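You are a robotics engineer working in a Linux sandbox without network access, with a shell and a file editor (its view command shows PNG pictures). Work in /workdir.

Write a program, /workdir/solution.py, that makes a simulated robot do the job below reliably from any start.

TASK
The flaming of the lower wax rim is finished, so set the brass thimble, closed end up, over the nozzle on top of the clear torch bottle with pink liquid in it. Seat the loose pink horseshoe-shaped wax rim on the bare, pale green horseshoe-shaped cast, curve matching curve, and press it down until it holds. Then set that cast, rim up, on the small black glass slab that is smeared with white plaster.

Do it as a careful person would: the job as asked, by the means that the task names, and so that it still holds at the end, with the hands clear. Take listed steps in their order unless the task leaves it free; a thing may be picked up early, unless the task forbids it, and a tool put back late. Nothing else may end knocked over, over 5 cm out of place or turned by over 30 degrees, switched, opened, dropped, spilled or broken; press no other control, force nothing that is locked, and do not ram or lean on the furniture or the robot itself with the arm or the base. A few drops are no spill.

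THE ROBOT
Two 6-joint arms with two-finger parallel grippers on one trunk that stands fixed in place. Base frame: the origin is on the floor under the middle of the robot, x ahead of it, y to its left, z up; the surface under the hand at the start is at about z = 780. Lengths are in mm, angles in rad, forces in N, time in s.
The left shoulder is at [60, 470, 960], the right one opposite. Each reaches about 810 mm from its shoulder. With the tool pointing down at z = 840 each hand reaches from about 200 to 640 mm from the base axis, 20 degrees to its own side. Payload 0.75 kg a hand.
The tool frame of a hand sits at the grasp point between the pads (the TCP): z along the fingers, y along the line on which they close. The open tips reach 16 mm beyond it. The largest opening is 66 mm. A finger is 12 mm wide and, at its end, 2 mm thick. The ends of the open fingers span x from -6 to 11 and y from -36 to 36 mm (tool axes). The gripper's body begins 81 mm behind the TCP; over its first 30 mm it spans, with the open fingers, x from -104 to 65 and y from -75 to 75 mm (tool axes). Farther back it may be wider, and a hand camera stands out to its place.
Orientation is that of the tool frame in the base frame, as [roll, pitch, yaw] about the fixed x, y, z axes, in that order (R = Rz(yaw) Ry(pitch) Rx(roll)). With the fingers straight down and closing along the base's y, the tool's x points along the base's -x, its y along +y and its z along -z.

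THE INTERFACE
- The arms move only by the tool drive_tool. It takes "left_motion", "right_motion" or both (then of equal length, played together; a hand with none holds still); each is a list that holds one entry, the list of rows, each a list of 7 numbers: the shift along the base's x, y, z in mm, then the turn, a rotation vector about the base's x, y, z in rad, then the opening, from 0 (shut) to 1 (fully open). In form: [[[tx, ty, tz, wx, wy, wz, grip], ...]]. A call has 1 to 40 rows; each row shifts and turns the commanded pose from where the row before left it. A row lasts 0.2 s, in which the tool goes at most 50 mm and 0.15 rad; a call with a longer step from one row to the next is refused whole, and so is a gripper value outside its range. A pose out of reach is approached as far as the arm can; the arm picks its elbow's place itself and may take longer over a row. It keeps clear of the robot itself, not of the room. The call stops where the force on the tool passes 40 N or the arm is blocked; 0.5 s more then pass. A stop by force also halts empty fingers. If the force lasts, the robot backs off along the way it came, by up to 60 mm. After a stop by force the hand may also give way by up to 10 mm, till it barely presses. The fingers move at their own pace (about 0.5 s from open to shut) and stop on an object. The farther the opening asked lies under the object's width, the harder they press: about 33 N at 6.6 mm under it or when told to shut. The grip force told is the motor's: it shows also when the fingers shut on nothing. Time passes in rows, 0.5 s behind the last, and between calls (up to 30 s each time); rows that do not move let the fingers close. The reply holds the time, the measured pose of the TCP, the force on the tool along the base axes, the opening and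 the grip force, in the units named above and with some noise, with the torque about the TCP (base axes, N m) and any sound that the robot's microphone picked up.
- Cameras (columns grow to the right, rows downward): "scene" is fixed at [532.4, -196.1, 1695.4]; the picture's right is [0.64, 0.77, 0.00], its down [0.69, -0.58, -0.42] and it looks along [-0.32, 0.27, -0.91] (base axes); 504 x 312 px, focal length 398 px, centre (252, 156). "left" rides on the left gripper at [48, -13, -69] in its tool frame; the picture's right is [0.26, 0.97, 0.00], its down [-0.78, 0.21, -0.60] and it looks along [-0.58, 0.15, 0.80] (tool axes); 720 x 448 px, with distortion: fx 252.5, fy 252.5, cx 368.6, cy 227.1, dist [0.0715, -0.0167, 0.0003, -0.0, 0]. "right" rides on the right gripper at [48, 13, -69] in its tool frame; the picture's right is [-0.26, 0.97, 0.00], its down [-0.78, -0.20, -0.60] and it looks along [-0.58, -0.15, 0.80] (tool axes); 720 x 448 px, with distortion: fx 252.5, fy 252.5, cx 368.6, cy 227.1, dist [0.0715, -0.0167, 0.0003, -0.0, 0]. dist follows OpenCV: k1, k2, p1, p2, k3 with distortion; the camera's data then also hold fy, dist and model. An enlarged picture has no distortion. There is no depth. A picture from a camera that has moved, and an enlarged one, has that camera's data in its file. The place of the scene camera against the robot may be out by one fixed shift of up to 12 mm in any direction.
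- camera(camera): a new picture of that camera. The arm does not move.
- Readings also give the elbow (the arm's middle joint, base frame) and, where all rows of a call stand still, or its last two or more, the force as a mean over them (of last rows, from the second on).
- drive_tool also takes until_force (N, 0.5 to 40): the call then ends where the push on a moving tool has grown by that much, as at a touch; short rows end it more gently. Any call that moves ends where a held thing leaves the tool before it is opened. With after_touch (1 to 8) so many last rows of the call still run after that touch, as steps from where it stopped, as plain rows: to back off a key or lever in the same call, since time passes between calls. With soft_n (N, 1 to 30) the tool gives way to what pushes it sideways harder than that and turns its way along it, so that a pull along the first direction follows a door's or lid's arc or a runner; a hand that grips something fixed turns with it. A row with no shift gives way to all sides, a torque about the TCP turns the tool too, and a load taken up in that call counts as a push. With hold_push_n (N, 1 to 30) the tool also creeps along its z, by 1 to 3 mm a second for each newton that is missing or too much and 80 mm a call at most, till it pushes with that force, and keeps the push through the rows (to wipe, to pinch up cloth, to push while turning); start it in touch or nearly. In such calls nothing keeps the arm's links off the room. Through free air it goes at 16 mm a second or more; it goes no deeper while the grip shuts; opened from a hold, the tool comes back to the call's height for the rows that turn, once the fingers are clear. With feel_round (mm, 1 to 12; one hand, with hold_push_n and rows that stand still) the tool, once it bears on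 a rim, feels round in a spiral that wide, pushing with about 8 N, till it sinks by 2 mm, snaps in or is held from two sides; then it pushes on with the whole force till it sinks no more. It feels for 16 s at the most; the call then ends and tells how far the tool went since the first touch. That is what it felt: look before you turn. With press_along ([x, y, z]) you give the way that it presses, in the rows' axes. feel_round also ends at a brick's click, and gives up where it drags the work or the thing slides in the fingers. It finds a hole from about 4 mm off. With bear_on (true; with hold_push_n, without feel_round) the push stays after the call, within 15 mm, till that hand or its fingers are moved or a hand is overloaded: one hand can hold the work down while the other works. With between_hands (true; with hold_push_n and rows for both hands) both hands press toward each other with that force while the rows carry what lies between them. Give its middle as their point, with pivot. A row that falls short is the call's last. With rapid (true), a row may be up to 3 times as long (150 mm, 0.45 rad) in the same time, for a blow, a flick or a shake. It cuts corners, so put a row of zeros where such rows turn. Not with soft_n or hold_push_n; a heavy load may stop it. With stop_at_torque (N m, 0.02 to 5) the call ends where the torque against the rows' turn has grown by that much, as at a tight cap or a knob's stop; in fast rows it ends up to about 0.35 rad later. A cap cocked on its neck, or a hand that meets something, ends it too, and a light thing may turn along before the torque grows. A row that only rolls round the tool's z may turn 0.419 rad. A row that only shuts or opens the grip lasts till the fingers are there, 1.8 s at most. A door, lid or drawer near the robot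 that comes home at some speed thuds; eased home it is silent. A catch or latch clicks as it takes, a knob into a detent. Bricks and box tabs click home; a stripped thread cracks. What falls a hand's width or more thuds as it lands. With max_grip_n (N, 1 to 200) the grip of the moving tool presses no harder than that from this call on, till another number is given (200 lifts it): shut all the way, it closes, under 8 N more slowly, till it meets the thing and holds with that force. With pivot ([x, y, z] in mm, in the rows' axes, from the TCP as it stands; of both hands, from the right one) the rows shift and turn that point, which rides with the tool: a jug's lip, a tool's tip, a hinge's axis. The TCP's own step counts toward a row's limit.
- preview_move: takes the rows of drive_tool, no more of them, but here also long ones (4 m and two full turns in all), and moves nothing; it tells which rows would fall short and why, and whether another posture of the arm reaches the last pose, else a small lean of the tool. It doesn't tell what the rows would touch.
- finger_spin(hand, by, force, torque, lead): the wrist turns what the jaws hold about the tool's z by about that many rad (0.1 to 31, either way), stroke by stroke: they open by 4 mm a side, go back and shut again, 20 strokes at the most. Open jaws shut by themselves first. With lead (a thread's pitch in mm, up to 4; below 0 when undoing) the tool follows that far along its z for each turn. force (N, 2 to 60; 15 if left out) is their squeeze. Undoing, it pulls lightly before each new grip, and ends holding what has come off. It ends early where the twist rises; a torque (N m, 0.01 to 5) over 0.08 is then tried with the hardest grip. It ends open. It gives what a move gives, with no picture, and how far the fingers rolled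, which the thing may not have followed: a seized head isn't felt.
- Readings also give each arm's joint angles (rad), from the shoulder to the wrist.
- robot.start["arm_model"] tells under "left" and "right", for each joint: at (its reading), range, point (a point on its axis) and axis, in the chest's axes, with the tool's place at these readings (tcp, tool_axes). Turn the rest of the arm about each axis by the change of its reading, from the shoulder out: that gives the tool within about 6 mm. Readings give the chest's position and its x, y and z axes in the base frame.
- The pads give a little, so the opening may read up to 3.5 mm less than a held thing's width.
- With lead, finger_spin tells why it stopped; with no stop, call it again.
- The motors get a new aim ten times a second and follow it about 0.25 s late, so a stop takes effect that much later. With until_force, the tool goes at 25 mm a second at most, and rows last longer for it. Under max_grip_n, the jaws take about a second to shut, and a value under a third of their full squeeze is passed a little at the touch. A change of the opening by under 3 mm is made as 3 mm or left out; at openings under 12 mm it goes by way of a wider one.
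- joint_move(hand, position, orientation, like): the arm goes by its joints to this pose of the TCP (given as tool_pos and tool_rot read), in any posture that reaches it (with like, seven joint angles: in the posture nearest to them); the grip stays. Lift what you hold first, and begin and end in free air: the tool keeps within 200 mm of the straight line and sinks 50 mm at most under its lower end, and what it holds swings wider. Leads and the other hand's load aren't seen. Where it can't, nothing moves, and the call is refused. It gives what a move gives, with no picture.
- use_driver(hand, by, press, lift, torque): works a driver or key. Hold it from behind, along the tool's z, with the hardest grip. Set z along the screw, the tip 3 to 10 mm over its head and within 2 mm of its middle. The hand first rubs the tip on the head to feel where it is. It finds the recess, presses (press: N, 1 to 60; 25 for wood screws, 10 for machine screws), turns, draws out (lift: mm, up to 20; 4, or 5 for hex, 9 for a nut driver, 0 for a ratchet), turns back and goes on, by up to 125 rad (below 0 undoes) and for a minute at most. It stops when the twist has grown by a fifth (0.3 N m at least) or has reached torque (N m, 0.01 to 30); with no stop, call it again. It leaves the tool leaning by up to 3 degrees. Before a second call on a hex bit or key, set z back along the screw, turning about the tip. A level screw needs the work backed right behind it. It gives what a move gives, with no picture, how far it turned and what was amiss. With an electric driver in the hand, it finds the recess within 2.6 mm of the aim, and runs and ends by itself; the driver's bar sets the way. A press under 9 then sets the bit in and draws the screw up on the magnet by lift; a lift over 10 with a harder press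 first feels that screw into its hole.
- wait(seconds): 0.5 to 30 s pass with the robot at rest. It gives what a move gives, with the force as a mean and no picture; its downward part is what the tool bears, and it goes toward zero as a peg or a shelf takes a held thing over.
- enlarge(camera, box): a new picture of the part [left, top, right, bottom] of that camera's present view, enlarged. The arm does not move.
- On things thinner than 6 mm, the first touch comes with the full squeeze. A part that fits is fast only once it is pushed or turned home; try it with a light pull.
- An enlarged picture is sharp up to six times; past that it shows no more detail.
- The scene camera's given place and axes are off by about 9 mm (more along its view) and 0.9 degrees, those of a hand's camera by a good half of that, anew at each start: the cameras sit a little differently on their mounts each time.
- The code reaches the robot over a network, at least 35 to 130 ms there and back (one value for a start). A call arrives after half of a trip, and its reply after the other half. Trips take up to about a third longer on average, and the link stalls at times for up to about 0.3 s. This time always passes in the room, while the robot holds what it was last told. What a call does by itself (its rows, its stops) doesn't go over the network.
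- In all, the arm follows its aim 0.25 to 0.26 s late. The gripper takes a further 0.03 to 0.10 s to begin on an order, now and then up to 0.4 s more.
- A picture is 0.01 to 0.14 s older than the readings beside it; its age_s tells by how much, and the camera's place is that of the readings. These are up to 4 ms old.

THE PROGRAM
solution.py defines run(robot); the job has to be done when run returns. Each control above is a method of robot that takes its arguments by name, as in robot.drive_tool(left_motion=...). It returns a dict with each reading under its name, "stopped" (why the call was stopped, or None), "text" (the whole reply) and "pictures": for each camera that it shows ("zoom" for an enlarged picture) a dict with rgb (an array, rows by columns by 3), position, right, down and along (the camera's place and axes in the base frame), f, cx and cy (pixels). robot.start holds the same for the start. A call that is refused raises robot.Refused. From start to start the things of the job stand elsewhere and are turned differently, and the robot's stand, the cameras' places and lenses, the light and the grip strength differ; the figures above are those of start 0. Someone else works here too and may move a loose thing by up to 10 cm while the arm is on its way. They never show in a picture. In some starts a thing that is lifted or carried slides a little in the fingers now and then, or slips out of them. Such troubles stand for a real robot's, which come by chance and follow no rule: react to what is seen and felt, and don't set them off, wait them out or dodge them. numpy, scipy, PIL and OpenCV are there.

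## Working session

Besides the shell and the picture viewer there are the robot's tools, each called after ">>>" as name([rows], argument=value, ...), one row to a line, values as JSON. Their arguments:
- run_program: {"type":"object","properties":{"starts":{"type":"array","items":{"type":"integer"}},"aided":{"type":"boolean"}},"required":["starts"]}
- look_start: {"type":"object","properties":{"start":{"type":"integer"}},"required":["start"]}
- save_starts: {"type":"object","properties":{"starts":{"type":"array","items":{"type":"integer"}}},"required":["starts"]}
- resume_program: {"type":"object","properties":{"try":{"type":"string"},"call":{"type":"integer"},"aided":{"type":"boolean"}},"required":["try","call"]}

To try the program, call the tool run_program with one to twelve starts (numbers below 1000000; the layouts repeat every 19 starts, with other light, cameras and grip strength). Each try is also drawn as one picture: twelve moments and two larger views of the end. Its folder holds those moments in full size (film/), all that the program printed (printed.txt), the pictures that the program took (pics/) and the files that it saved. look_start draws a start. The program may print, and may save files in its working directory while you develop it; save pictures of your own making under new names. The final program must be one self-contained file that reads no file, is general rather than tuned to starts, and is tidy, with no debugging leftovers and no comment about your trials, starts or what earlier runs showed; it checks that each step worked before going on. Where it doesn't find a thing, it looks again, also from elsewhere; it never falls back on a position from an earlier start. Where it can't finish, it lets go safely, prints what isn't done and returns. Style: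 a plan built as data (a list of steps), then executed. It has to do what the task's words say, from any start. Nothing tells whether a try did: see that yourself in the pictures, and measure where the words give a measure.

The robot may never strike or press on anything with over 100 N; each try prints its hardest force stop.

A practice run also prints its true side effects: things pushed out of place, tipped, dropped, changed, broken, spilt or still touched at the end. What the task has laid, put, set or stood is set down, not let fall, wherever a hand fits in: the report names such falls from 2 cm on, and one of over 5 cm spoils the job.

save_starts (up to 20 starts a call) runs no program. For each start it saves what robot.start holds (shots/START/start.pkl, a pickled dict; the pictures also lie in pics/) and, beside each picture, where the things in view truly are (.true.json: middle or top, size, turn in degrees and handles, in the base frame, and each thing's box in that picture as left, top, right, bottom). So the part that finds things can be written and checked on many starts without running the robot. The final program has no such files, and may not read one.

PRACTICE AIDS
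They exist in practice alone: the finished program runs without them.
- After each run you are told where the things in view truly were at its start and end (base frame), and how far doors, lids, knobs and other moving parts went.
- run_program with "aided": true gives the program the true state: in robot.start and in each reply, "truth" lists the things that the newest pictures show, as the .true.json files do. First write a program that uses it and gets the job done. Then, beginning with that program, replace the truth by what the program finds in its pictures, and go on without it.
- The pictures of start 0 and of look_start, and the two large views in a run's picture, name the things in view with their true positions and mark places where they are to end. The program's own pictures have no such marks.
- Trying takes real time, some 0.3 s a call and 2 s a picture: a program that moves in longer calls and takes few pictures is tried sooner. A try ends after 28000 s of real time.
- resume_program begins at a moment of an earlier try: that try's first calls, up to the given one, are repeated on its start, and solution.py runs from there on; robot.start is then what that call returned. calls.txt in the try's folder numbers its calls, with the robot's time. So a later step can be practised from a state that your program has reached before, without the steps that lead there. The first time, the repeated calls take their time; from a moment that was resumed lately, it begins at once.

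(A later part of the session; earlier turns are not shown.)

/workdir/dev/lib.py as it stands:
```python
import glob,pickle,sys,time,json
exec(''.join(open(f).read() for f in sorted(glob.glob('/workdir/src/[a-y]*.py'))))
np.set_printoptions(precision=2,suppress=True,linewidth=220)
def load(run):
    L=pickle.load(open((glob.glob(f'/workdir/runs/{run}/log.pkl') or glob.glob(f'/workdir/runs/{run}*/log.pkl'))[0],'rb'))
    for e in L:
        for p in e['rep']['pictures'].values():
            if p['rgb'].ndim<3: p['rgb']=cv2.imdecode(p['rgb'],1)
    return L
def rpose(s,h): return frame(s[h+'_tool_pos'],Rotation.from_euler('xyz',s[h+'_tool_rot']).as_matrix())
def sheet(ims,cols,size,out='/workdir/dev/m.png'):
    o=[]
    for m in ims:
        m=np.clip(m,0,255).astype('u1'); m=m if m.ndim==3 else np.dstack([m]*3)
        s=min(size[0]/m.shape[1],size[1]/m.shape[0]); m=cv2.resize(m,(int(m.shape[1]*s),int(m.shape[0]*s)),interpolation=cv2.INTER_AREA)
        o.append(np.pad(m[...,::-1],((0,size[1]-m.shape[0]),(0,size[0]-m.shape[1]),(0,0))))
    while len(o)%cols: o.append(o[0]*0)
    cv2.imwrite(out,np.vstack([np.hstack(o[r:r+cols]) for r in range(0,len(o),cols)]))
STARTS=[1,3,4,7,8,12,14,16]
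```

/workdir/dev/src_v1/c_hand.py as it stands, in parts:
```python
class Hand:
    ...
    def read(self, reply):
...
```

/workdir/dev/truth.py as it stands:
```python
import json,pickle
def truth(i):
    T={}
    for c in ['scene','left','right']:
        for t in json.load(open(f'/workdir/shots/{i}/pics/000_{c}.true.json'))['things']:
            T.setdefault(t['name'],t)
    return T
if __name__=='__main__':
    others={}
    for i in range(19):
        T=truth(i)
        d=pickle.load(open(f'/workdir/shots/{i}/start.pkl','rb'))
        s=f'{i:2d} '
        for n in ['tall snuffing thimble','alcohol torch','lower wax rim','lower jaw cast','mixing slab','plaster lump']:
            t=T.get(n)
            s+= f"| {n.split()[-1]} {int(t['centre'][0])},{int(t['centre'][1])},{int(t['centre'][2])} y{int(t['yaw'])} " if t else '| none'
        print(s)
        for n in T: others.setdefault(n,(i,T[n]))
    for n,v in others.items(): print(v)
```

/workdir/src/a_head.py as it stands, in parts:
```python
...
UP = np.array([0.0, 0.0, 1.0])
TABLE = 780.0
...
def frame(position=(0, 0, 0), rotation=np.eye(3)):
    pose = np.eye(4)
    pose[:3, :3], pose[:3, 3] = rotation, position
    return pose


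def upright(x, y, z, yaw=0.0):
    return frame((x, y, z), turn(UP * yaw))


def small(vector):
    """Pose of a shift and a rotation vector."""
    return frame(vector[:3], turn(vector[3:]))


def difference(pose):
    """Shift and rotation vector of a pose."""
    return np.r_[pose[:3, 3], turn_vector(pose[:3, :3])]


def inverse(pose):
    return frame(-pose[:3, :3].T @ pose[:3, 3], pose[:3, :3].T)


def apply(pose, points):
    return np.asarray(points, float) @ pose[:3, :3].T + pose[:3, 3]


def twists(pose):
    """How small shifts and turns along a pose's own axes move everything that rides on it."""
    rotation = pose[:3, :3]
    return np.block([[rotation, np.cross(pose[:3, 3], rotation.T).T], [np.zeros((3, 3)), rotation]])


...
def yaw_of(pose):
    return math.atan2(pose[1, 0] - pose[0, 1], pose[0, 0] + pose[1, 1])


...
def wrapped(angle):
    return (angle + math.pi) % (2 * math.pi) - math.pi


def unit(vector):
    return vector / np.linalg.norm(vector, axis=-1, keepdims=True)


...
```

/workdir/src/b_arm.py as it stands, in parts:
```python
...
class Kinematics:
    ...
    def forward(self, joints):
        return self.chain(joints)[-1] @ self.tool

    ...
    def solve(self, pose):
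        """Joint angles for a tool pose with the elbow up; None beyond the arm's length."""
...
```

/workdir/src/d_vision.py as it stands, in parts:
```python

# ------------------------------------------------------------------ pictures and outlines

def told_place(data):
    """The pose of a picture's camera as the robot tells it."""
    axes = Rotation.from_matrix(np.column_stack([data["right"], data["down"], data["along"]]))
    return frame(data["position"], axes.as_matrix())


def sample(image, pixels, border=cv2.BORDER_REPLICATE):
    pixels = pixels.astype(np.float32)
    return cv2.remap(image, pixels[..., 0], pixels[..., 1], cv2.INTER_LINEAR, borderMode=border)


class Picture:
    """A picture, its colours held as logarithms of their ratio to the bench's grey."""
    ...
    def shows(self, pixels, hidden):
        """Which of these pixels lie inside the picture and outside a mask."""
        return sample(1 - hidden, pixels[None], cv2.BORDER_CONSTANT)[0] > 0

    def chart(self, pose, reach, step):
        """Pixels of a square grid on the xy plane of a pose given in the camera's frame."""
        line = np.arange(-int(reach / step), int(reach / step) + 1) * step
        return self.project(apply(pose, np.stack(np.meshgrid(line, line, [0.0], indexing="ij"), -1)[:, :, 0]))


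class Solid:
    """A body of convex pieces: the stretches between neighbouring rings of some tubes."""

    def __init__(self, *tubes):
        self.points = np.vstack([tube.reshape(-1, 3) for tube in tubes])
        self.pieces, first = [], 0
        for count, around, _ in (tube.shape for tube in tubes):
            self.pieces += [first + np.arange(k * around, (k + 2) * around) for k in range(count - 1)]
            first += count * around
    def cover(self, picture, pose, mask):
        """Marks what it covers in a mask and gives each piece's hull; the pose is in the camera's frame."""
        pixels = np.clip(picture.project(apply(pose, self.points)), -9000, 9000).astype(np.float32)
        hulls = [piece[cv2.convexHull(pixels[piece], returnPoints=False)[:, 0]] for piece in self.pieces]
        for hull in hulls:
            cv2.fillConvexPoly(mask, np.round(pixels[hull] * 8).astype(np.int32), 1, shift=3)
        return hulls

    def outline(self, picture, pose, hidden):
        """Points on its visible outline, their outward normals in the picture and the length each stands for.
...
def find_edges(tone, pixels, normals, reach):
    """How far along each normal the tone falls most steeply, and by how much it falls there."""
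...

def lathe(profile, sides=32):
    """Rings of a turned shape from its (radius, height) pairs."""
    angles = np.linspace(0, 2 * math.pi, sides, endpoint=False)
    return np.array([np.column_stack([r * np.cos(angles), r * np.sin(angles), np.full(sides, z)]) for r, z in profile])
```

View /workdir/dev/m.png

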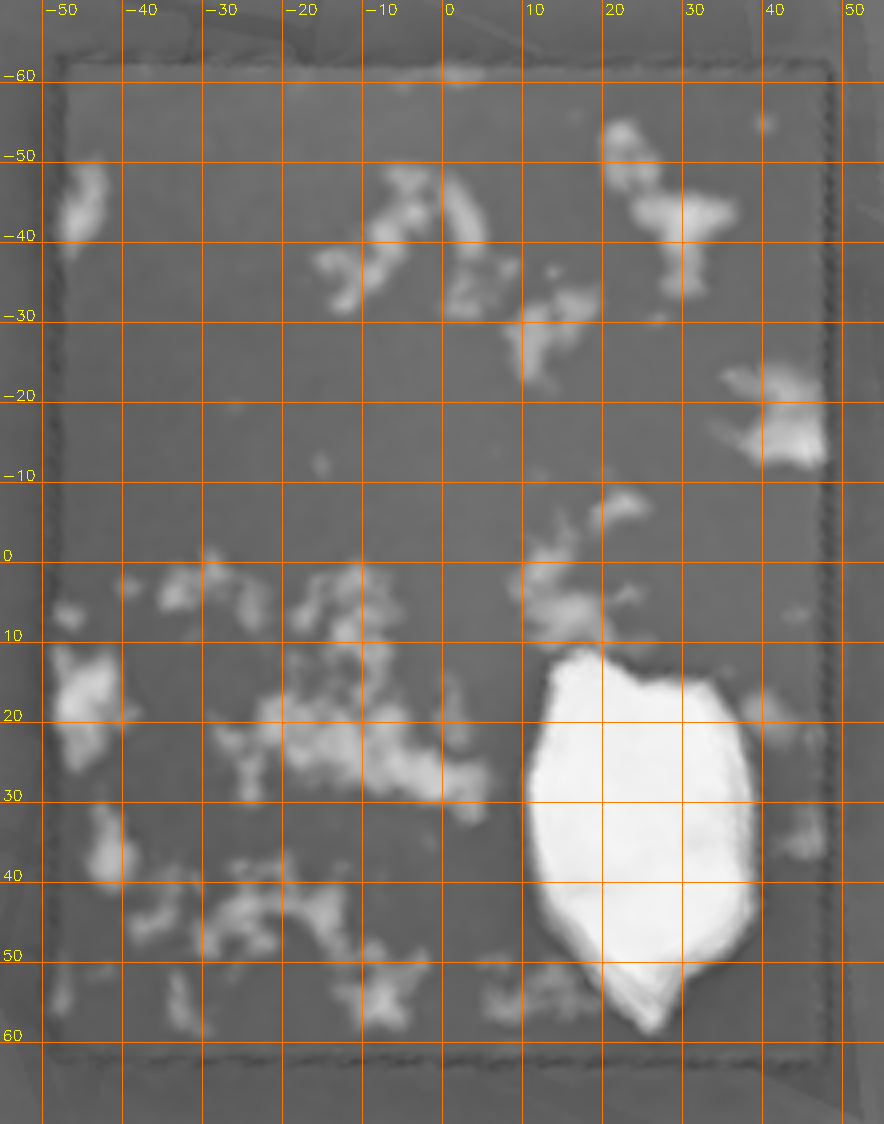

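```bash
cd /workdir && python3 - <<'E'
s=open('src/d_vision.py').read()
a=s.index('    def chart'); b=s.index('class Solid')
s=s[:a].rstrip()+'''


class Chart:
    """A square grid on the xy plane of a pose, on which a camera's view can be laid out."""

    def __init__(self, plane, reach, step):
        self.plane, self.step, self.half = plane, step, int(reach / step)

    def blank(self):
        return np.zeros((2 * self.half + 1,) * 2, np.uint8)

    def points(self):
        line = np.arange(-self.half, self.half + 1) * self.step
        return apply(self.plane, np.stack(np.meshgrid(line, line, [0.0]), -1)[:, :, 0])

    def project(self, points):
        """Grid places of points given in the camera's frame."""
        into = inverse(self.plane)
        eye, rays = into[:3, 3], points @ into[:3, :3].T
        return (eye[:2] - rays[:, :2] * eye[2] / np.minimum(rays[:, 2:], -0.25 * abs(eye[2]))) / self.step + self.half


'''+s[b:]
a=s.index('def lathe')
s=s[:a].rstrip()+'\n'
open('src/d_vision.py','w').write(s)
E
cat > src/e_models.py <<'E'


# ------------------------------------------------------------------ what the things look like

def lathe(profile, sides=32):
    """Rings of a turned shape from its (radius, height) pairs."""
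    angles = np.linspace(0, 2 * math.pi, sides, endpoint=False)
    return np.array([np.column_stack([r * np.cos(angles), r * np.sin(angles), np.full(sides, z)]) for r, z in profile])


def horseshoe(curve, stations, section, widths=1.0, heights=1.0):
    """Rings of a section (outward, up) swept along an arch that opens toward y."""
    s, section = np.asarray(stations), np.asarray(section, float)
    x1, x3, y0, y2, y4 = curve
    middle = np.column_stack([x1 * s + x3 * s ** 3, y0 + y2 * s ** 2 + y4 * s ** 4, 0 * s])
    outward = unit(np.column_stack([2 * y2 * s + 4 * y4 * s ** 3, -x1 - 3 * x3 * s ** 2, 0 * s]))
    return middle[:, None] + outward[:, None] * (widths * section[:, 0])[..., None] + UP * (heights * section[:, 1])[..., None]


def stroke(x0, y0, x1, y1, radius):
    """Rings of a smear on the slab."""
    return lathe([(radius, 5.0)] * 2, 8) + np.array([[(x0, y0, 0)], [(x1, y1, 0)]])


def fingers(width):
    """The two fingers at an opening, in the tool frame."""
    tip = np.array([(-3.4, -0.7, 15.9), (6.5, -0.7, 15.9), (6.15, 1.6, 15.9), (-6.0, 1.6, 15.9)])
    higher = np.array([(-13.3, 1.9, -14.0), (15.2, 1.9, -14.0), (12.4, 14.05, -14.0), (-16.0, 14.05, -14.0)])
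    finger = tip + np.linspace(0, 2, 7)[:, None, None] * (higher - tip) + [0, width / 2, 0]
    return Solid(finger, finger * [1, -1, 1])


def brass(red, green, blue):
    return 0.9 * (red + green) - 1.8 * blue


def cream(red, green, blue):
    return 1.5 * (red + green) - 2.6 * blue


def pink(red, green, blue):
    return 1.9 * red - 1.5 * green


def mint(red, green, blue):
    return 3.0 * green - 2.2 * red


def blush(red, green, blue):
    return 3.0 * red - 1.6 * green


def white(red, green, blue):
    return 1.5 * np.minimum(red, blue)


def black(red, green, blue):
    return 0.2 - 0.5 * (red + green)


# A part's tone is about 1 on it and 0 on the bench. Parts are listed from the top down.
# The level is the height at which a thing is matched, the slack how far its outline may be off the model,
# and the turn step the angle between the headings tried (none for a round thing).
Part = namedtuple("Part", "solid tone")
Model = namedtuple("Model", "parts level slack turn_step")

THIMBLE = Model([Part(Solid(lathe([(14.7, 0), (14.7, 32.8), (13.8, 34)])), brass)], 22.0, 0.3, None)

TORCH = Model([Part(Solid(lathe([(8, 132.5), (8, 136), (4.5, 137), (4.5, 150), (3, 151), (3, 155)])), black),
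               Part(Solid(lathe([(17, 114), (17, 130), (15.5, 132)])), cream),
               Part(Solid(lathe([(24, 0), (26, 4), (27, 60), (26, 92), (15, 112)])), blush)], 115.0, 0.4, None)

RIM_CURVE = (30.7, -7.06, -17.15, 46.1, -4.0)
RIM_WAX = [(9.0, 1.6), (5.0, 14.2), (5.3, 17.6), (3.4, 20.6), (-3.6, 21.0), (-5.8, 19.4), (-6.2, 14.2), (-6.2, 5.0)]
RIM_SADDLE = [(9.0, 0.9), (6.0, 5.0), (3.0, 7.2), (-2.5, 7.1), (-6.7, 5.5), (-9.7, 0.0)]
RIM = Model([Part(Solid(horseshoe(RIM_CURVE, np.linspace(-0.94, 0.94, 21), RIM_WAX),
                        horseshoe(RIM_CURVE, np.linspace(-1, 1, 21), RIM_SADDLE)), pink)], 12.0, 0.3, 12)

CAST_CURVE = (28.4, -4.83, -17.05, 35.6, 7.66)
CAST_BASE = [(8.2, 0), (11.1, 4.4), (12.9, 8.6), (11.4, 11.7), (5.1, 15.2),
             (-5.1, 15.2), (-10.9, 11.8), (-12.5, 8.7), (-10.8, 3.7), (-8.3, 0)]
CAST_RIDGE = [(6.1, 15), (6.3, 16.9), (1.9, 20.8), (-1.9, 21), (-5.0, 18.8), (-6.0, 15)]
CAST_STATIONS = np.r_[-1.11, -1.04, np.linspace(-1, 1, 21), 1.04, 1.11]
CAST_WIDTHS = np.r_[0.51, 0.92, np.ones(21), 0.92, 0.51][:, None]
CAST = Model([Part(Solid(horseshoe(CAST_CURVE, CAST_STATIONS, CAST_BASE, CAST_WIDTHS, np.minimum(1.4 * CAST_WIDTHS, 1)),
                         horseshoe(CAST_CURVE, np.linspace(-0.95, 0.95, 21), CAST_RIDGE)), mint)], 11.0, 0.4, 12)

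SLAB_SIZE = np.array([125.0, 95.0, 5.0])
LUMP_RING = np.array([(-23, -8, 0), (-19, 8, 0), (-7, 14, 0), (12, 13, 0), (24, 1, 0), (10, -12, 0), (-6, -14, 0), (-20, -11, 0)])
LUMP = np.array([LUMP_RING + (34, 25, 5), LUMP_RING + (34, 25, 8), 0.7 * LUMP_RING + (34, 25, 14)])
SMEARS = [(-48, -44, -41, -46, 2.3), (-47, -4, -34, -12, 3), (-46, 1, -33, 3.5, 2.3), (-52.5, 22.5, -48, 24, 2.8),
          (-44, 26, -44, 34.5, 2.2), (-42, 30, -35.5, 30, 2.7), (-32, 16.5, -26, 10.5, 2.8), (-20.5, 42, -16, 43, 4.3),
          (-1, 13, 6, 15, 3.7), (4, -33.5, 1, -29, 2.2), (3, -11, 16, -9, 3.3), (19.5, -19, 28, 2, 4),
          (14.5, -44.5, 22, -45, 3.5), (33, -42, 38, -41, 2.8), (47, -29, 42, -21, 2.7), (42, -21, 44, -15, 2.5),
          (51, -8, 55, -7, 3.2)]
SLAB = Model([Part(Solid(LUMP), white), Part(Solid(*[stroke(*smear) for smear in SMEARS]), white)], 6.0, 1.0, 5)


def all_points(model):
    return np.vstack([part.solid.points for part in model.parts])


# ------------------------------------------------------------------ finding a model in a picture

def likeness(picture, part):
    return np.clip(part.tone(*picture.colours), -0.3, 1.2)


def patches(picture, hidden, model, plane, allowed, count):
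    """The places on a plane where the model's colour stands out most, in the camera's frame."""
    chart = Chart(plane, 480.0, 3.0)
    points = chart.points()
    pixels = picture.project(points)
    seen = sample(1 - hidden, pixels, cv2.BORDER_CONSTANT) * (points[..., 2] > 20)
    colour = sample(likeness(picture, max(model.parts, key=lambda part: np.ptp(part.solid.points[:, 2]))), pixels)
    near, far = (cv2.GaussianBlur(colour * seen, (0, 0), size) / (cv2.GaussianBlur(seen.astype(np.float32), (0, 0), size) + 0.1)
                 for size in (4.0, 14.0))
    strength = (near - far) * allowed(points)
    peaks = (strength == cv2.dilate(strength, np.ones((17, 17), np.uint8))) & (strength > 0.08)
    return points[peaks][np.argsort(-strength[peaks])[:count]]


def match(picture, hidden, model, trials, reach):
    """Slides trial poses over the picture; gives the best contrast between inside and surround, and its pose."""
    plane = trials[0] @ frame(UP * model.level)
    radius = np.abs(Chart(plane, 0, 1.0).project(np.vstack([apply(trial, all_points(model)) for trial in trials]))).max()
    step = min(radius, 90.0) / 40
    near = Chart(plane, min(radius, 90.0) + 8, step)
    wide = Chart(plane, near.half * step + reach, step)
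    pixels = picture.project(wide.points())
    seen = sample(1 - hidden, pixels, cv2.BORDER_CONSTANT).astype(np.float32)
    colours = [sample(likeness(picture, part), pixels) * seen for part in model.parts]

    def mean(colour, region):
        region = region.astype(np.float32) / max(region.sum(), 1)
        share = cv2.matchTemplate(seen, region, cv2.TM_CCORR)
        return cv2.matchTemplate(colour, region, cv2.TM_CCORR) / np.maximum(share, 0.02), np.clip(share / 0.5, 0, 1)

    best = (-1.0, trials[0])
    for trial in trials:
        covered, contrast = near.blank(), 0.0
        for part, colour in zip(model.parts, colours):
            above = covered.copy()
            part.solid.cover(near, trial, covered)
            inside = covered - above
            surround = cv2.dilate(inside, np.ones((9, 9), np.uint8)) * (1 - covered)
            (own, share), (other, around) = mean(colour, inside), mean(colour, surround)
            contrast = contrast + (own - other) * np.minimum(share, around) / len(model.parts)
        _, score, _, place = cv2.minMaxLoc(contrast)
        if score > best[0]:
            shift = np.r_[np.array(place) - (wide.half - near.half), 0] * step
            best = (score, frame(plane[:3, :3] @ shift) @ trial)
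    return best


# A pose in the camera's frame, the weighted equations (root @ step = pull) that the edges give for a step
# from it, the share of the visible outline that lies on edges, and the length of that outline.
Fit = namedtuple("Fit", "pose root pull agreement length")


def trace(picture, hidden, model, pose, guess, spread, reaches=(5.0, 3.5, 2.0, 1.2, 1.2)):
    """Draws the model's outline onto the picture's edges, held toward a guess with the given covariance."""
    tones = [part.tone(*picture.colours) for part in model.parts]
    firmness, step = np.linalg.inv(spread), np.zeros(6)
    for reach in reaches:
        pose = pose @ small(step)
        covered, rows = hidden.copy(), [np.zeros((0, 11))]
        for part, tone in zip(model.parts, tones):
            points, normals, lengths = part.solid.outline(picture, pose, covered)
            if len(points):
                seen = apply(pose, points)
                scale = seen[:, 2] / picture.focal[0]
                span = int(np.clip(max(reach, 3 * model.slack) / np.median(scale), 3, 40))
                offsets, falls = find_edges(tone, picture.project(seen), normals, span)
                push = np.column_stack([normals, -(normals * seen[:, :2]).sum(1) / seen[:, 2]]) @ pose[:3, :3]
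                rows.append(np.column_stack([push, np.cross(points, push), np.ones(len(points)), offsets * scale,
                                             np.maximum(model.slack, 0.5 * scale), lengths, falls > 0.12]))
        rows = np.vstack(rows)
        slopes, (misses, slack, lengths, sharp) = rows[:, :7], rows[:, 7:].T
        weights = sharp * lengths / 12 / slack ** 2 / (1 + (misses / np.maximum(1.3 * slack, 0.3 * reach)) ** 2)
        normal, right = slopes.T @ (slopes * weights[:, None]), slopes.T @ (weights * misses)
        # Blur makes an outline a little wider or narrower all round; that amount is solved for and dropped.
        swell = normal[:6, 6] / (normal[6, 6] + (np.mean(slack) if len(rows) else 1.0) ** -2)
        normal, right = normal[:6, :6] - np.outer(swell, normal[6, :6]), right[:6] - swell * right[6]
        step = np.linalg.solve(normal + firmness, right + firmness @ difference(inverse(pose) @ guess))
    root = np.linalg.cholesky(normal + 1e-6 * np.eye(6)).T
    agreement = (sharp * lengths * (np.abs(misses) < 2.5 * slack)).sum() / max(lengths.sum(), 1.0)
    return Fit(pose, root, np.linalg.solve(root.T, right), agreement, lengths.sum())
E
cat > src/f_survey.py <<'E'


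# ------------------------------------------------------------------ where things and hands truly are

class Unknown:
    """A pose known only roughly: a first guess, and how far off that may be along and about its own axes."""

    def __init__(self, guess, spread):
        self.guess = self.pose = guess
        self.spread = np.array(spread, float)

    def miss(self):
        return difference(inverse(self.guess) @ self.pose)

    def nudge(self, step):
        self.pose = self.pose @ small(step)

    def after(self, pose):
        pose = pose @ self.pose
        return pose, {self: twists(pose)}


class JointErrors:
    """How far an arm's joints stand from their readings."""

    spread = np.array([0.015, 0.015, 0.02, 0.04, 0.04, 0.05])

    def __init__(self):
        self.angles = np.zeros(6)

    def miss(self):
        return self.angles

    def nudge(self, step):
        self.angles = self.angles + step


class Posture(namedtuple("Posture", "kinematics errors joints")):
    """An arm at given joint readings."""

    def after(self, _):
        joints = self.joints + self.errors.angles
        return self.kinematics.forward(joints), {self.errors: self.kinematics.twists(joints)}


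def follow_chain(chain):
    """The pose at the end of a chain of postures and unknowns, and how each unknown moves it."""
    pose, effects = np.eye(4), {}
    for link in chain:
        pose, effect = link.after(pose)
        effects.update(effect)
    return pose, effects


def relation(camera, thing):
    """The pose of one chain's end as seen from another's, and how each unknown changes it."""
    (eye, moves_eye), (pose, moves_thing) = follow_chain(camera), follow_chain(thing)
    into = twists(inverse(pose))
    effects = {unknown: into @ (moves_thing.get(unknown, 0) - moves_eye.get(unknown, 0)) for unknown in {**moves_eye, **moves_thing}}
    return inverse(eye) @ pose, effects


class Survey:
    """Finds the unknowns that agree best with all the outlines fitted so far."""

    def __init__(self):
        self.sightings, self.slots, self.covariance = [], {}, np.zeros((0, 0))

    def indices(self, unknowns):
        return np.array([self.slots[unknown] + k for unknown in unknowns for k in range(6)], int)

    def expect(self, camera, thing):
        """The pose in which a camera should see a thing, and its covariance."""
        pose, effects = relation(camera, thing)
        known = [unknown for unknown in effects if unknown in self.slots]
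        slopes, at = np.hstack([np.zeros((6, 0))] + [effects[unknown] for unknown in known]), self.indices(known)
        fresh = [effect * unknown.spread for unknown, effect in effects.items() if unknown not in self.slots]
        return pose, slopes @ self.covariance[np.ix_(at, at)] @ slopes.T + sum(part @ part.T for part in fresh) + 1e-8 * np.eye(6)

    def surprise(self, camera, thing, fit):
        """How many standard deviations a fit lies from what was expected."""
        pose, spread = self.expect(camera, thing)
        miss = fit.pull - fit.root @ difference(inverse(fit.pose) @ pose)
        return math.sqrt(miss @ np.linalg.solve(np.eye(6) + fit.root @ spread @ fit.root.T, miss))

    def add(self, camera, thing, fit):
        self.sightings.append((camera, thing, fit))
        for unknown in relation(camera, thing)[1]:
            self.slots.setdefault(unknown, 6 * len(self.slots))
        for _ in range(4):
            if self.improve() < 0.3:
                break

    def improve(self):
        """One least-squares step, in which sightings that disagree count for less; gives its size."""
        firmness = np.concatenate([unknown.spread for unknown in self.slots]) ** -2
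        normal, right = np.diag(firmness), -firmness * np.concatenate([unknown.miss() for unknown in self.slots])
        for number, (camera, thing, fit) in enumerate(self.sightings, 1):
            pose, effects = relation(camera, thing)
            slopes, at = fit.root @ np.hstack(list(effects.values())), self.indices(effects)
            miss = fit.pull - fit.root @ difference(inverse(fit.pose) @ pose)
            weight = 1.0 if number == len(self.sightings) else 1 / (1 + miss @ miss / 36)
            normal[np.ix_(at, at)] += weight * slopes.T @ slopes
            right[at] += weight * slopes.T @ miss
        self.covariance = np.linalg.inv(normal)
        step = self.covariance @ right
        for unknown, slot in self.slots.items():
            unknown.nudge(step[slot:slot + 6])
        return np.abs(step.reshape(-1, 6) * [1, 1, 1, 50, 50, 50]).max()
E
cat > dev/t_det.py <<'E'
from lib import *
from truth import truth
NAMES={'thimble':('tall snuffing thimble',THIMBLE),'torch':('alcohol torch',TORCH),'rim':('lower wax rim',RIM),'cast':('lower jaw cast',CAST),'slab':('mixing slab',SLAB)}
def greyof(d,hidden=None):
    p=Picture(d); pts=Chart(inverse(told_place(d))@frame((380,0,TABLE)),400,8).points()[:,35:66].reshape(-1,3)
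    px=p.project(pts); px=px[p.shows(px,p.blank() if hidden is None else hidden)]
    return np.exp([np.median(sample(c,px[None])) for c in p.colours])
def fmask(p,toolincam,w=66,grow=9):
    m=p.blank(); fingers(w).cover(p,toolincam,m); return cv2.dilate(m,np.ones((grow,grow),'u1'))
def draw(im,p,hidden,model,pose,col):
    cov=hidden.copy()
    for part in model.parts:
        X,n,l=part.solid.outline(p,pose,cov)
        if len(X):
            for a in p.project(apply(pose,X)): cv2.circle(im,tuple((a*8).astype(int)),8,col,-1,cv2.LINE_AA,3)
if __name__=='__main__':
  ims=[]
  for i in map(int,sys.argv[1:]):
    s=pickle.load(open(f'/workdir/shots/{i}/start.pkl','rb')); T=truth(i)
    for cam in ('scene','left','right'):
        d=s['pictures'][cam]; C=told_place(d); p=Picture(d)
        hid=p.blank() if cam=='scene' else fmask(p,inverse(C)@rpose(s,cam),grow=25)
        g=greyof(d,hid); p=Picture(d,g); im=d['rgb'].copy(); line=f'{i} {cam:5s} {g.round()}'
        for name,(tn,model) in NAMES.items():
            t0=time.time(); res=[]
            def allowed(P):
                W=apply(C,P); return (W[...,0]>190)&(W[...,0]<640)
            lv=min(model.level,40)
            for P in patches(p,hid,model,inverse(C)@frame((400,0,TABLE+lv)),allowed,4):
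                W=apply(C,P); yaws=np.radians(np.arange(0,360,model.turn_step or 360))
                sc,pose=match(p,hid,model,[inverse(C)@upright(W[0],W[1],TABLE,y) for y in yaws],55 if name=='slab' else 25)
                res.append((sc,pose))
            res.sort(key=lambda r:-r[0]); line+=f'\n    {name:8s}'
            for k,(sc,pose) in enumerate(res[:3]):
                W=C@pose; err=np.linalg.norm(W[:2,3]-T[tn]['centre'][:2])
                f=trace(p,hid,model,pose,pose,np.diag(np.r_[8,8,8,.05,.05,.1 if model.turn_step else .001]**2))
                line+=f" | {'*' if err<45 else ' '} sc {sc:.2f} ag {f.agreement:.2f} len {f.length:3.0f}"+(f" yaw {math.degrees(wrapped(yaw_of(C@f.pose)-math.radians(T[tn]['yaw']))):4.0f}" if err<45 and model.turn_step else ' '*9)
                if k==0: draw(im,p,hid,model,f.pose,(0,0,255) if err<45 else (255,0,0))
            line+=f' t {time.time()-t0:.2f}'
        print(line); im[hid>0]//=2; ims.append(im)
  sheet(ims[:9],3,(640,398))
E
cd dev && python3 t_det.py 0 1 14
```

```text
Traceback (most recent call last):
  File "/workdir/dev/t_det.py", line 31, in <module>
    sc,pose=match(p,hid,model,[inverse(C)@upright(W[0],W[1],TABLE,y) for y in yaws],55 if name=='slab' else 25)
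            ~~~~~^^^^^^^^^^^^^^^^^^^^^^^^^^^^^^^^^^^^^^^^^^^^^^^^^^^^^^^^^^^^^^^^^^^^^^^^^^^^^^^^^^^^^^^^^^^^^^
  File "<string>", line 471, in match
  File "<string>", line 460, in mean
cv2.error: OpenCV(4.12.0) /io/opencv/modules/imgproc/src/templmatch.cpp:1168: error: (-215:Assertion failed) (depth == CV_8U || depth == CV_32F) && type == _templ.type() && _img.dims() <= 2 in function 'matchTemplate'
```

View /workdir/dev/m.png

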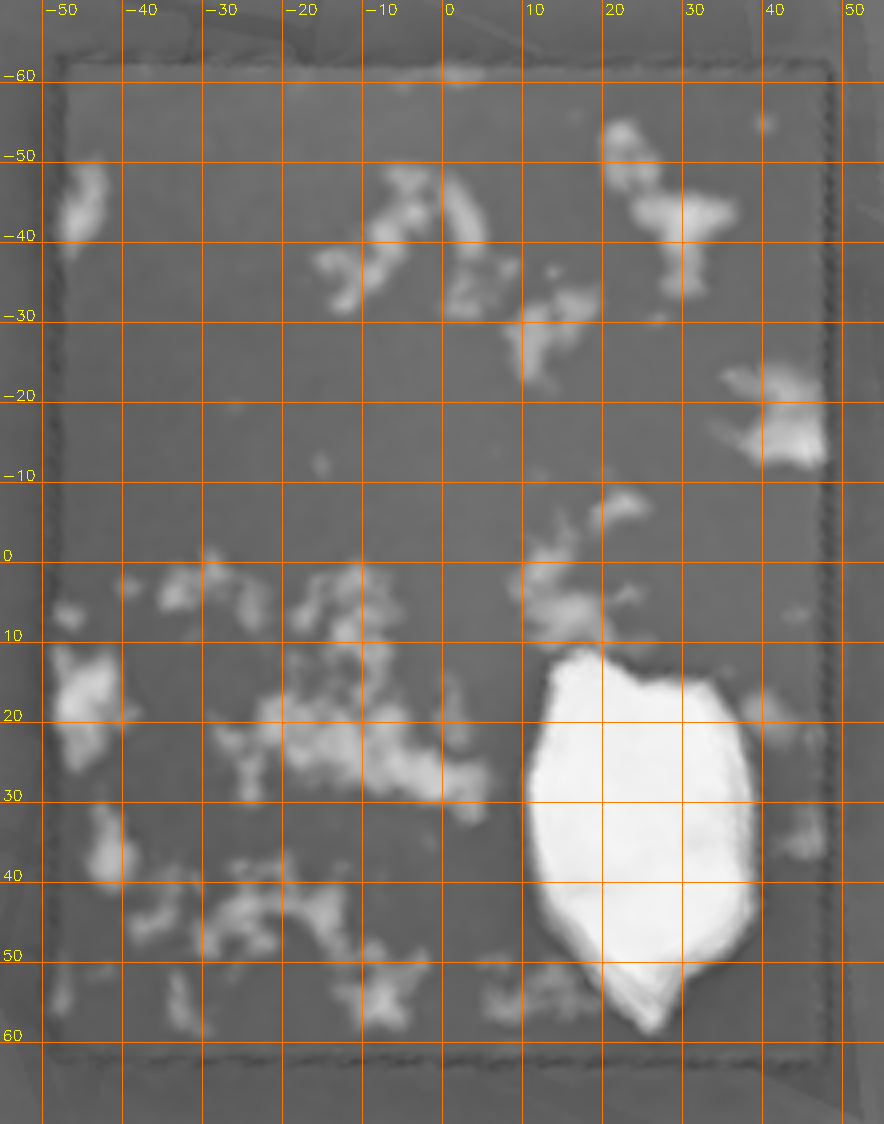

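```bash
cd /workdir && sed -i 's|region = region.astype(np.float32) / max(region.sum(), 1)|region = (region / max(region.sum(), 1)).astype(np.float32)|' src/e_models.py && cd dev && python3 t_det.py 0 1 14
```

```text
0 scene [107. 103.  99.]
    thimble  | * sc 0.67 ag 0.96 len 183          |   sc 0.41 ag 0.25 len 192          |   sc 0.41 ag 0.15 len 191          t 0.05
    torch    | * sc 0.42 ag 0.90 len 978          |   sc 0.27 ag 0.28 len 921          |   sc 0.24 ag 0.30 len 761          t 0.09
    rim      | * sc 0.61 ag 0.55 len 539 yaw    0 |   sc 0.18 ag 0.19 len 540          |   sc 0.17 ag 0.48 len 537          t 0.46
    cast     | * sc 0.69 ag 0.70 len 509 yaw    1 |   sc 0.35 ag 0.44 len 217          |   sc 0.25 ag 0.39 len 459          t 0.44
    slab     | * sc 0.67 ag 0.94 len 766 yaw    1 |   sc 0.40 ag 0.15 len 347          |   sc 0.38 ag 0.36 len 736          t 2.02
0 left  [106. 109. 102.]
    thimble  | * sc 0.92 ag 0.95 len 282          |   sc 0.37 ag 0.32 len 192          |   sc 0.26 ag 0.22 len 187          t 0.05
    torch    |   sc 0.30 ag 0.25 len 808          |   sc 0.29 ag 0.13 len 828          |   sc 0.20 ag 0.22 len 1150          t 0.08
    rim      | * sc 0.72 ag 0.16 len 498 yaw    3 |   sc 0.31 ag 0.25 len 413          |   sc 0.23 ag 0.33 len 459          t 0.45
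    cast     | * sc 0.60 ag 0.84 len 376 yaw    3 |   sc 0.35 ag 0.32 len 241          |   sc 0.27 ag 0.35 len 561          t 0.44
    slab     | * sc 0.74 ag 0.96 len 719 yaw    2 |   sc 0.42 ag 0.27 len 855          |   sc 0.28 ag 0.20 len 676          t 2.19
0 right [98. 97. 90.]
    thimble  | * sc 0.85 ag 0.96 len 195          |   sc 0.39 ag 0.28 len 197          |   sc 0.26 ag 0.38 len 187          t 0.05
    torch    | * sc 0.53 ag 0.62 len 833          |   sc 0.32 ag 0.40 len 423          |   sc 0.28 ag 0.22 len 464          t 0.09
    rim      | * sc 0.94 ag 0.81 len 482 yaw   -3 |   sc 0.39 ag 0.10 len 276          |   sc 0.30 ag 0.18 len 522          t 0.50
    cast     | * sc 0.85 ag 0.83 len 625 yaw   -1 |   sc 0.41 ag 0.21 len 762          |   sc 0.38 ag 0.38 len 572          t 0.47
    slab     |   sc 0.48 ag 0.29 len 976          |   sc 0.41 ag 0.35 len 487          |   sc 0.28 ag 0.31 len 713          t 2.27
1 scene [87. 86. 80.]
    thimble  | * sc 0.45 ag 0.73 len 198          |   sc 0.38 ag 0.25 len 188          |   sc 0.33 ag 0.43 len 184          t 0.06
    torch    | * sc 0.49 ag 0.85 len 1039          |   sc 0.27 ag 0.35 len 986          |   sc 0.23 ag 0.46 len 1046          t 0.11
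    rim      | * sc 0.64 ag 0.75 len 490 yaw   -1 |   sc 0.18 ag 0.32 len 684          |   sc 0.17 ag 0.16 len 493          t 0.52
    cast     | * sc 0.78 ag 0.77 len 424 yaw    1 |   sc 0.33 ag 0.44 len  82          |   sc 0.25 ag 0.41 len 362          t 0.50
    slab     | * sc 0.72 ag 0.98 len 765 yaw   -1 |   sc 0.53 ag 0.35 len 328          |   sc 0.49 ag 0.28 len 546          t 2.09
1 left  [111. 110. 100.]
    thimble  |   sc 0.95 ag 0.97 len 282          |   sc 0.34 ag 0.19 len 188          |   sc 0.20 ag 0.41 len 188          t 0.04
    torch    |   sc 0.18 ag 0.08 len 1000          |   sc 0.15 ag 0.21 len 1174          |   sc 0.11 ag 0.32 len 385          t 0.08
    rim      | * sc 0.67 ag 0.77 len 522 yaw   -3 |   sc 0.19 ag 0.26 len 578          |   sc 0.19 ag 0.13 len 509          t 0.42
    cast     | * sc 0.52 ag 0.95 len 406 yaw   -2 |   sc 0.23 ag 0.35 len 578          |   sc 0.16 ag 0.43 len 646          t 0.40
    slab     |   sc 0.43 ag 0.29 len 975          |   sc 0.32 ag 0.25 len 978          |   sc 0.31 ag 0.27 len 702          t 1.86
1 right [76. 76. 70.]
    thimble  | * sc 0.82 ag 0.95 len 191          |   sc 0.33 ag 0.57 len  84          |   sc 0.31 ag 0.32 len 145          t 0.04
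    torch    |   sc 0.27 ag 0.19 len 669          |   sc 0.17 ag 0.06 len 597          |   sc 0.13 ag 0.15 len 819          t 0.08
    rim      | * sc 0.84 ag 0.70 len 440 yaw    6 |   sc 0.31 ag 0.18 len 508          |   sc 0.19 ag 0.25 len 410          t 0.41
    cast     | * sc 0.86 ag 0.55 len 396 yaw   -5 |   sc 0.58 ag 0.67 len 363          |   sc 0.31 ag 0.44 len 620          t 0.38
    slab     |   sc 0.41 ag 0.22 len 851          |   sc 0.37 ag 0.35 len 656          |   sc 0.34 ag 0.19 len 614          t 1.87
14 scene [101. 100.  91.]
    thimble  |   sc 0.43 ag 0.27 len 189          | * sc 0.38 ag 0.84 len 184          |   sc 0.24 ag 0.37 len 202          t 0.04
    torch    | * sc 0.54 ag 0.82 len 865          |   sc 0.25 ag 0.33 len 767          |   sc 0.22 ag 0.21 len 939          t 0.08
    rim      | * sc 0.58 ag 0.71 len 565 yaw    1 |   sc 0.25 ag 0.41 len 632          |   sc 0.21 ag 0.45 len 567          t 0.41
    cast     | * sc 0.54 ag 0.79 len 438 yaw    0 |   sc 0.50 ag 0.31 len 624          |   sc 0.22 ag 0.32 len 394          t 0.41
    slab     |   sc 0.40 ag 0.33 len 791          |   sc 0.34 ag 0.26 len 563          | * sc 0.31 ag 0.44 len 777 yaw    4 t 1.88
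14 left  [104. 101.  89.]
    thimble  |   sc 0.32 ag 0.61 len  99          |   sc 0.30 ag 0.21 len 188          |   sc 0.20 ag 0.37 len 126          t 0.04
    torch    | * sc 0.28 ag 0.94 len 321          |   sc 0.17 ag 0.16 len 801          |   sc 0.14 ag 0.19 len 844          t 0.07
    rim      |   sc 0.39 ag 0.59 len 336          |   sc 0.29 ag 0.12 len 424          | * sc 0.21 ag 0.45 len 153 yaw  -39 t 0.41
    cast     | * sc 0.50 ag 0.77 len 467 yaw   -0 |   sc 0.27 ag 0.42 len 429          |   sc 0.25 ag 0.24 len 513          t 0.39
    slab     | * sc 0.76 ag 0.97 len 715 yaw   -1 |   sc 0.41 ag 0.17 len 692          |   sc 0.40 ag 0.18 len 728          t 1.88
14 right [82. 80. 71.]
    thimble  | * sc 0.88 ag 0.97 len 144          |   sc 0.48 ag 0.15 len 140          |   sc 0.31 ag 0.21 len 177          t 0.04
    torch    | * sc 0.58 ag 0.81 len 818          |   sc 0.26 ag 0.42 len 337          |   sc 0.24 ag 0.08 len 660          t 0.08
    rim      | * sc 0.94 ag 0.80 len 356 yaw    2 |   sc 0.44 ag 0.13 len 178          |   sc 0.31 ag 0.18 len 546          t 0.41
    cast     | * sc 0.93 ag 0.87 len 546 yaw    5 |   sc 0.48 ag 0.69 len 318          |   sc 0.33 ag 0.40 len 526          t 0.39
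    slab     |   sc 0.46 ag 0.25 len 899          |   sc 0.38 ag 0.41 len 628          |   sc 0.32 ag 0.23 len 615          t 1.89
```

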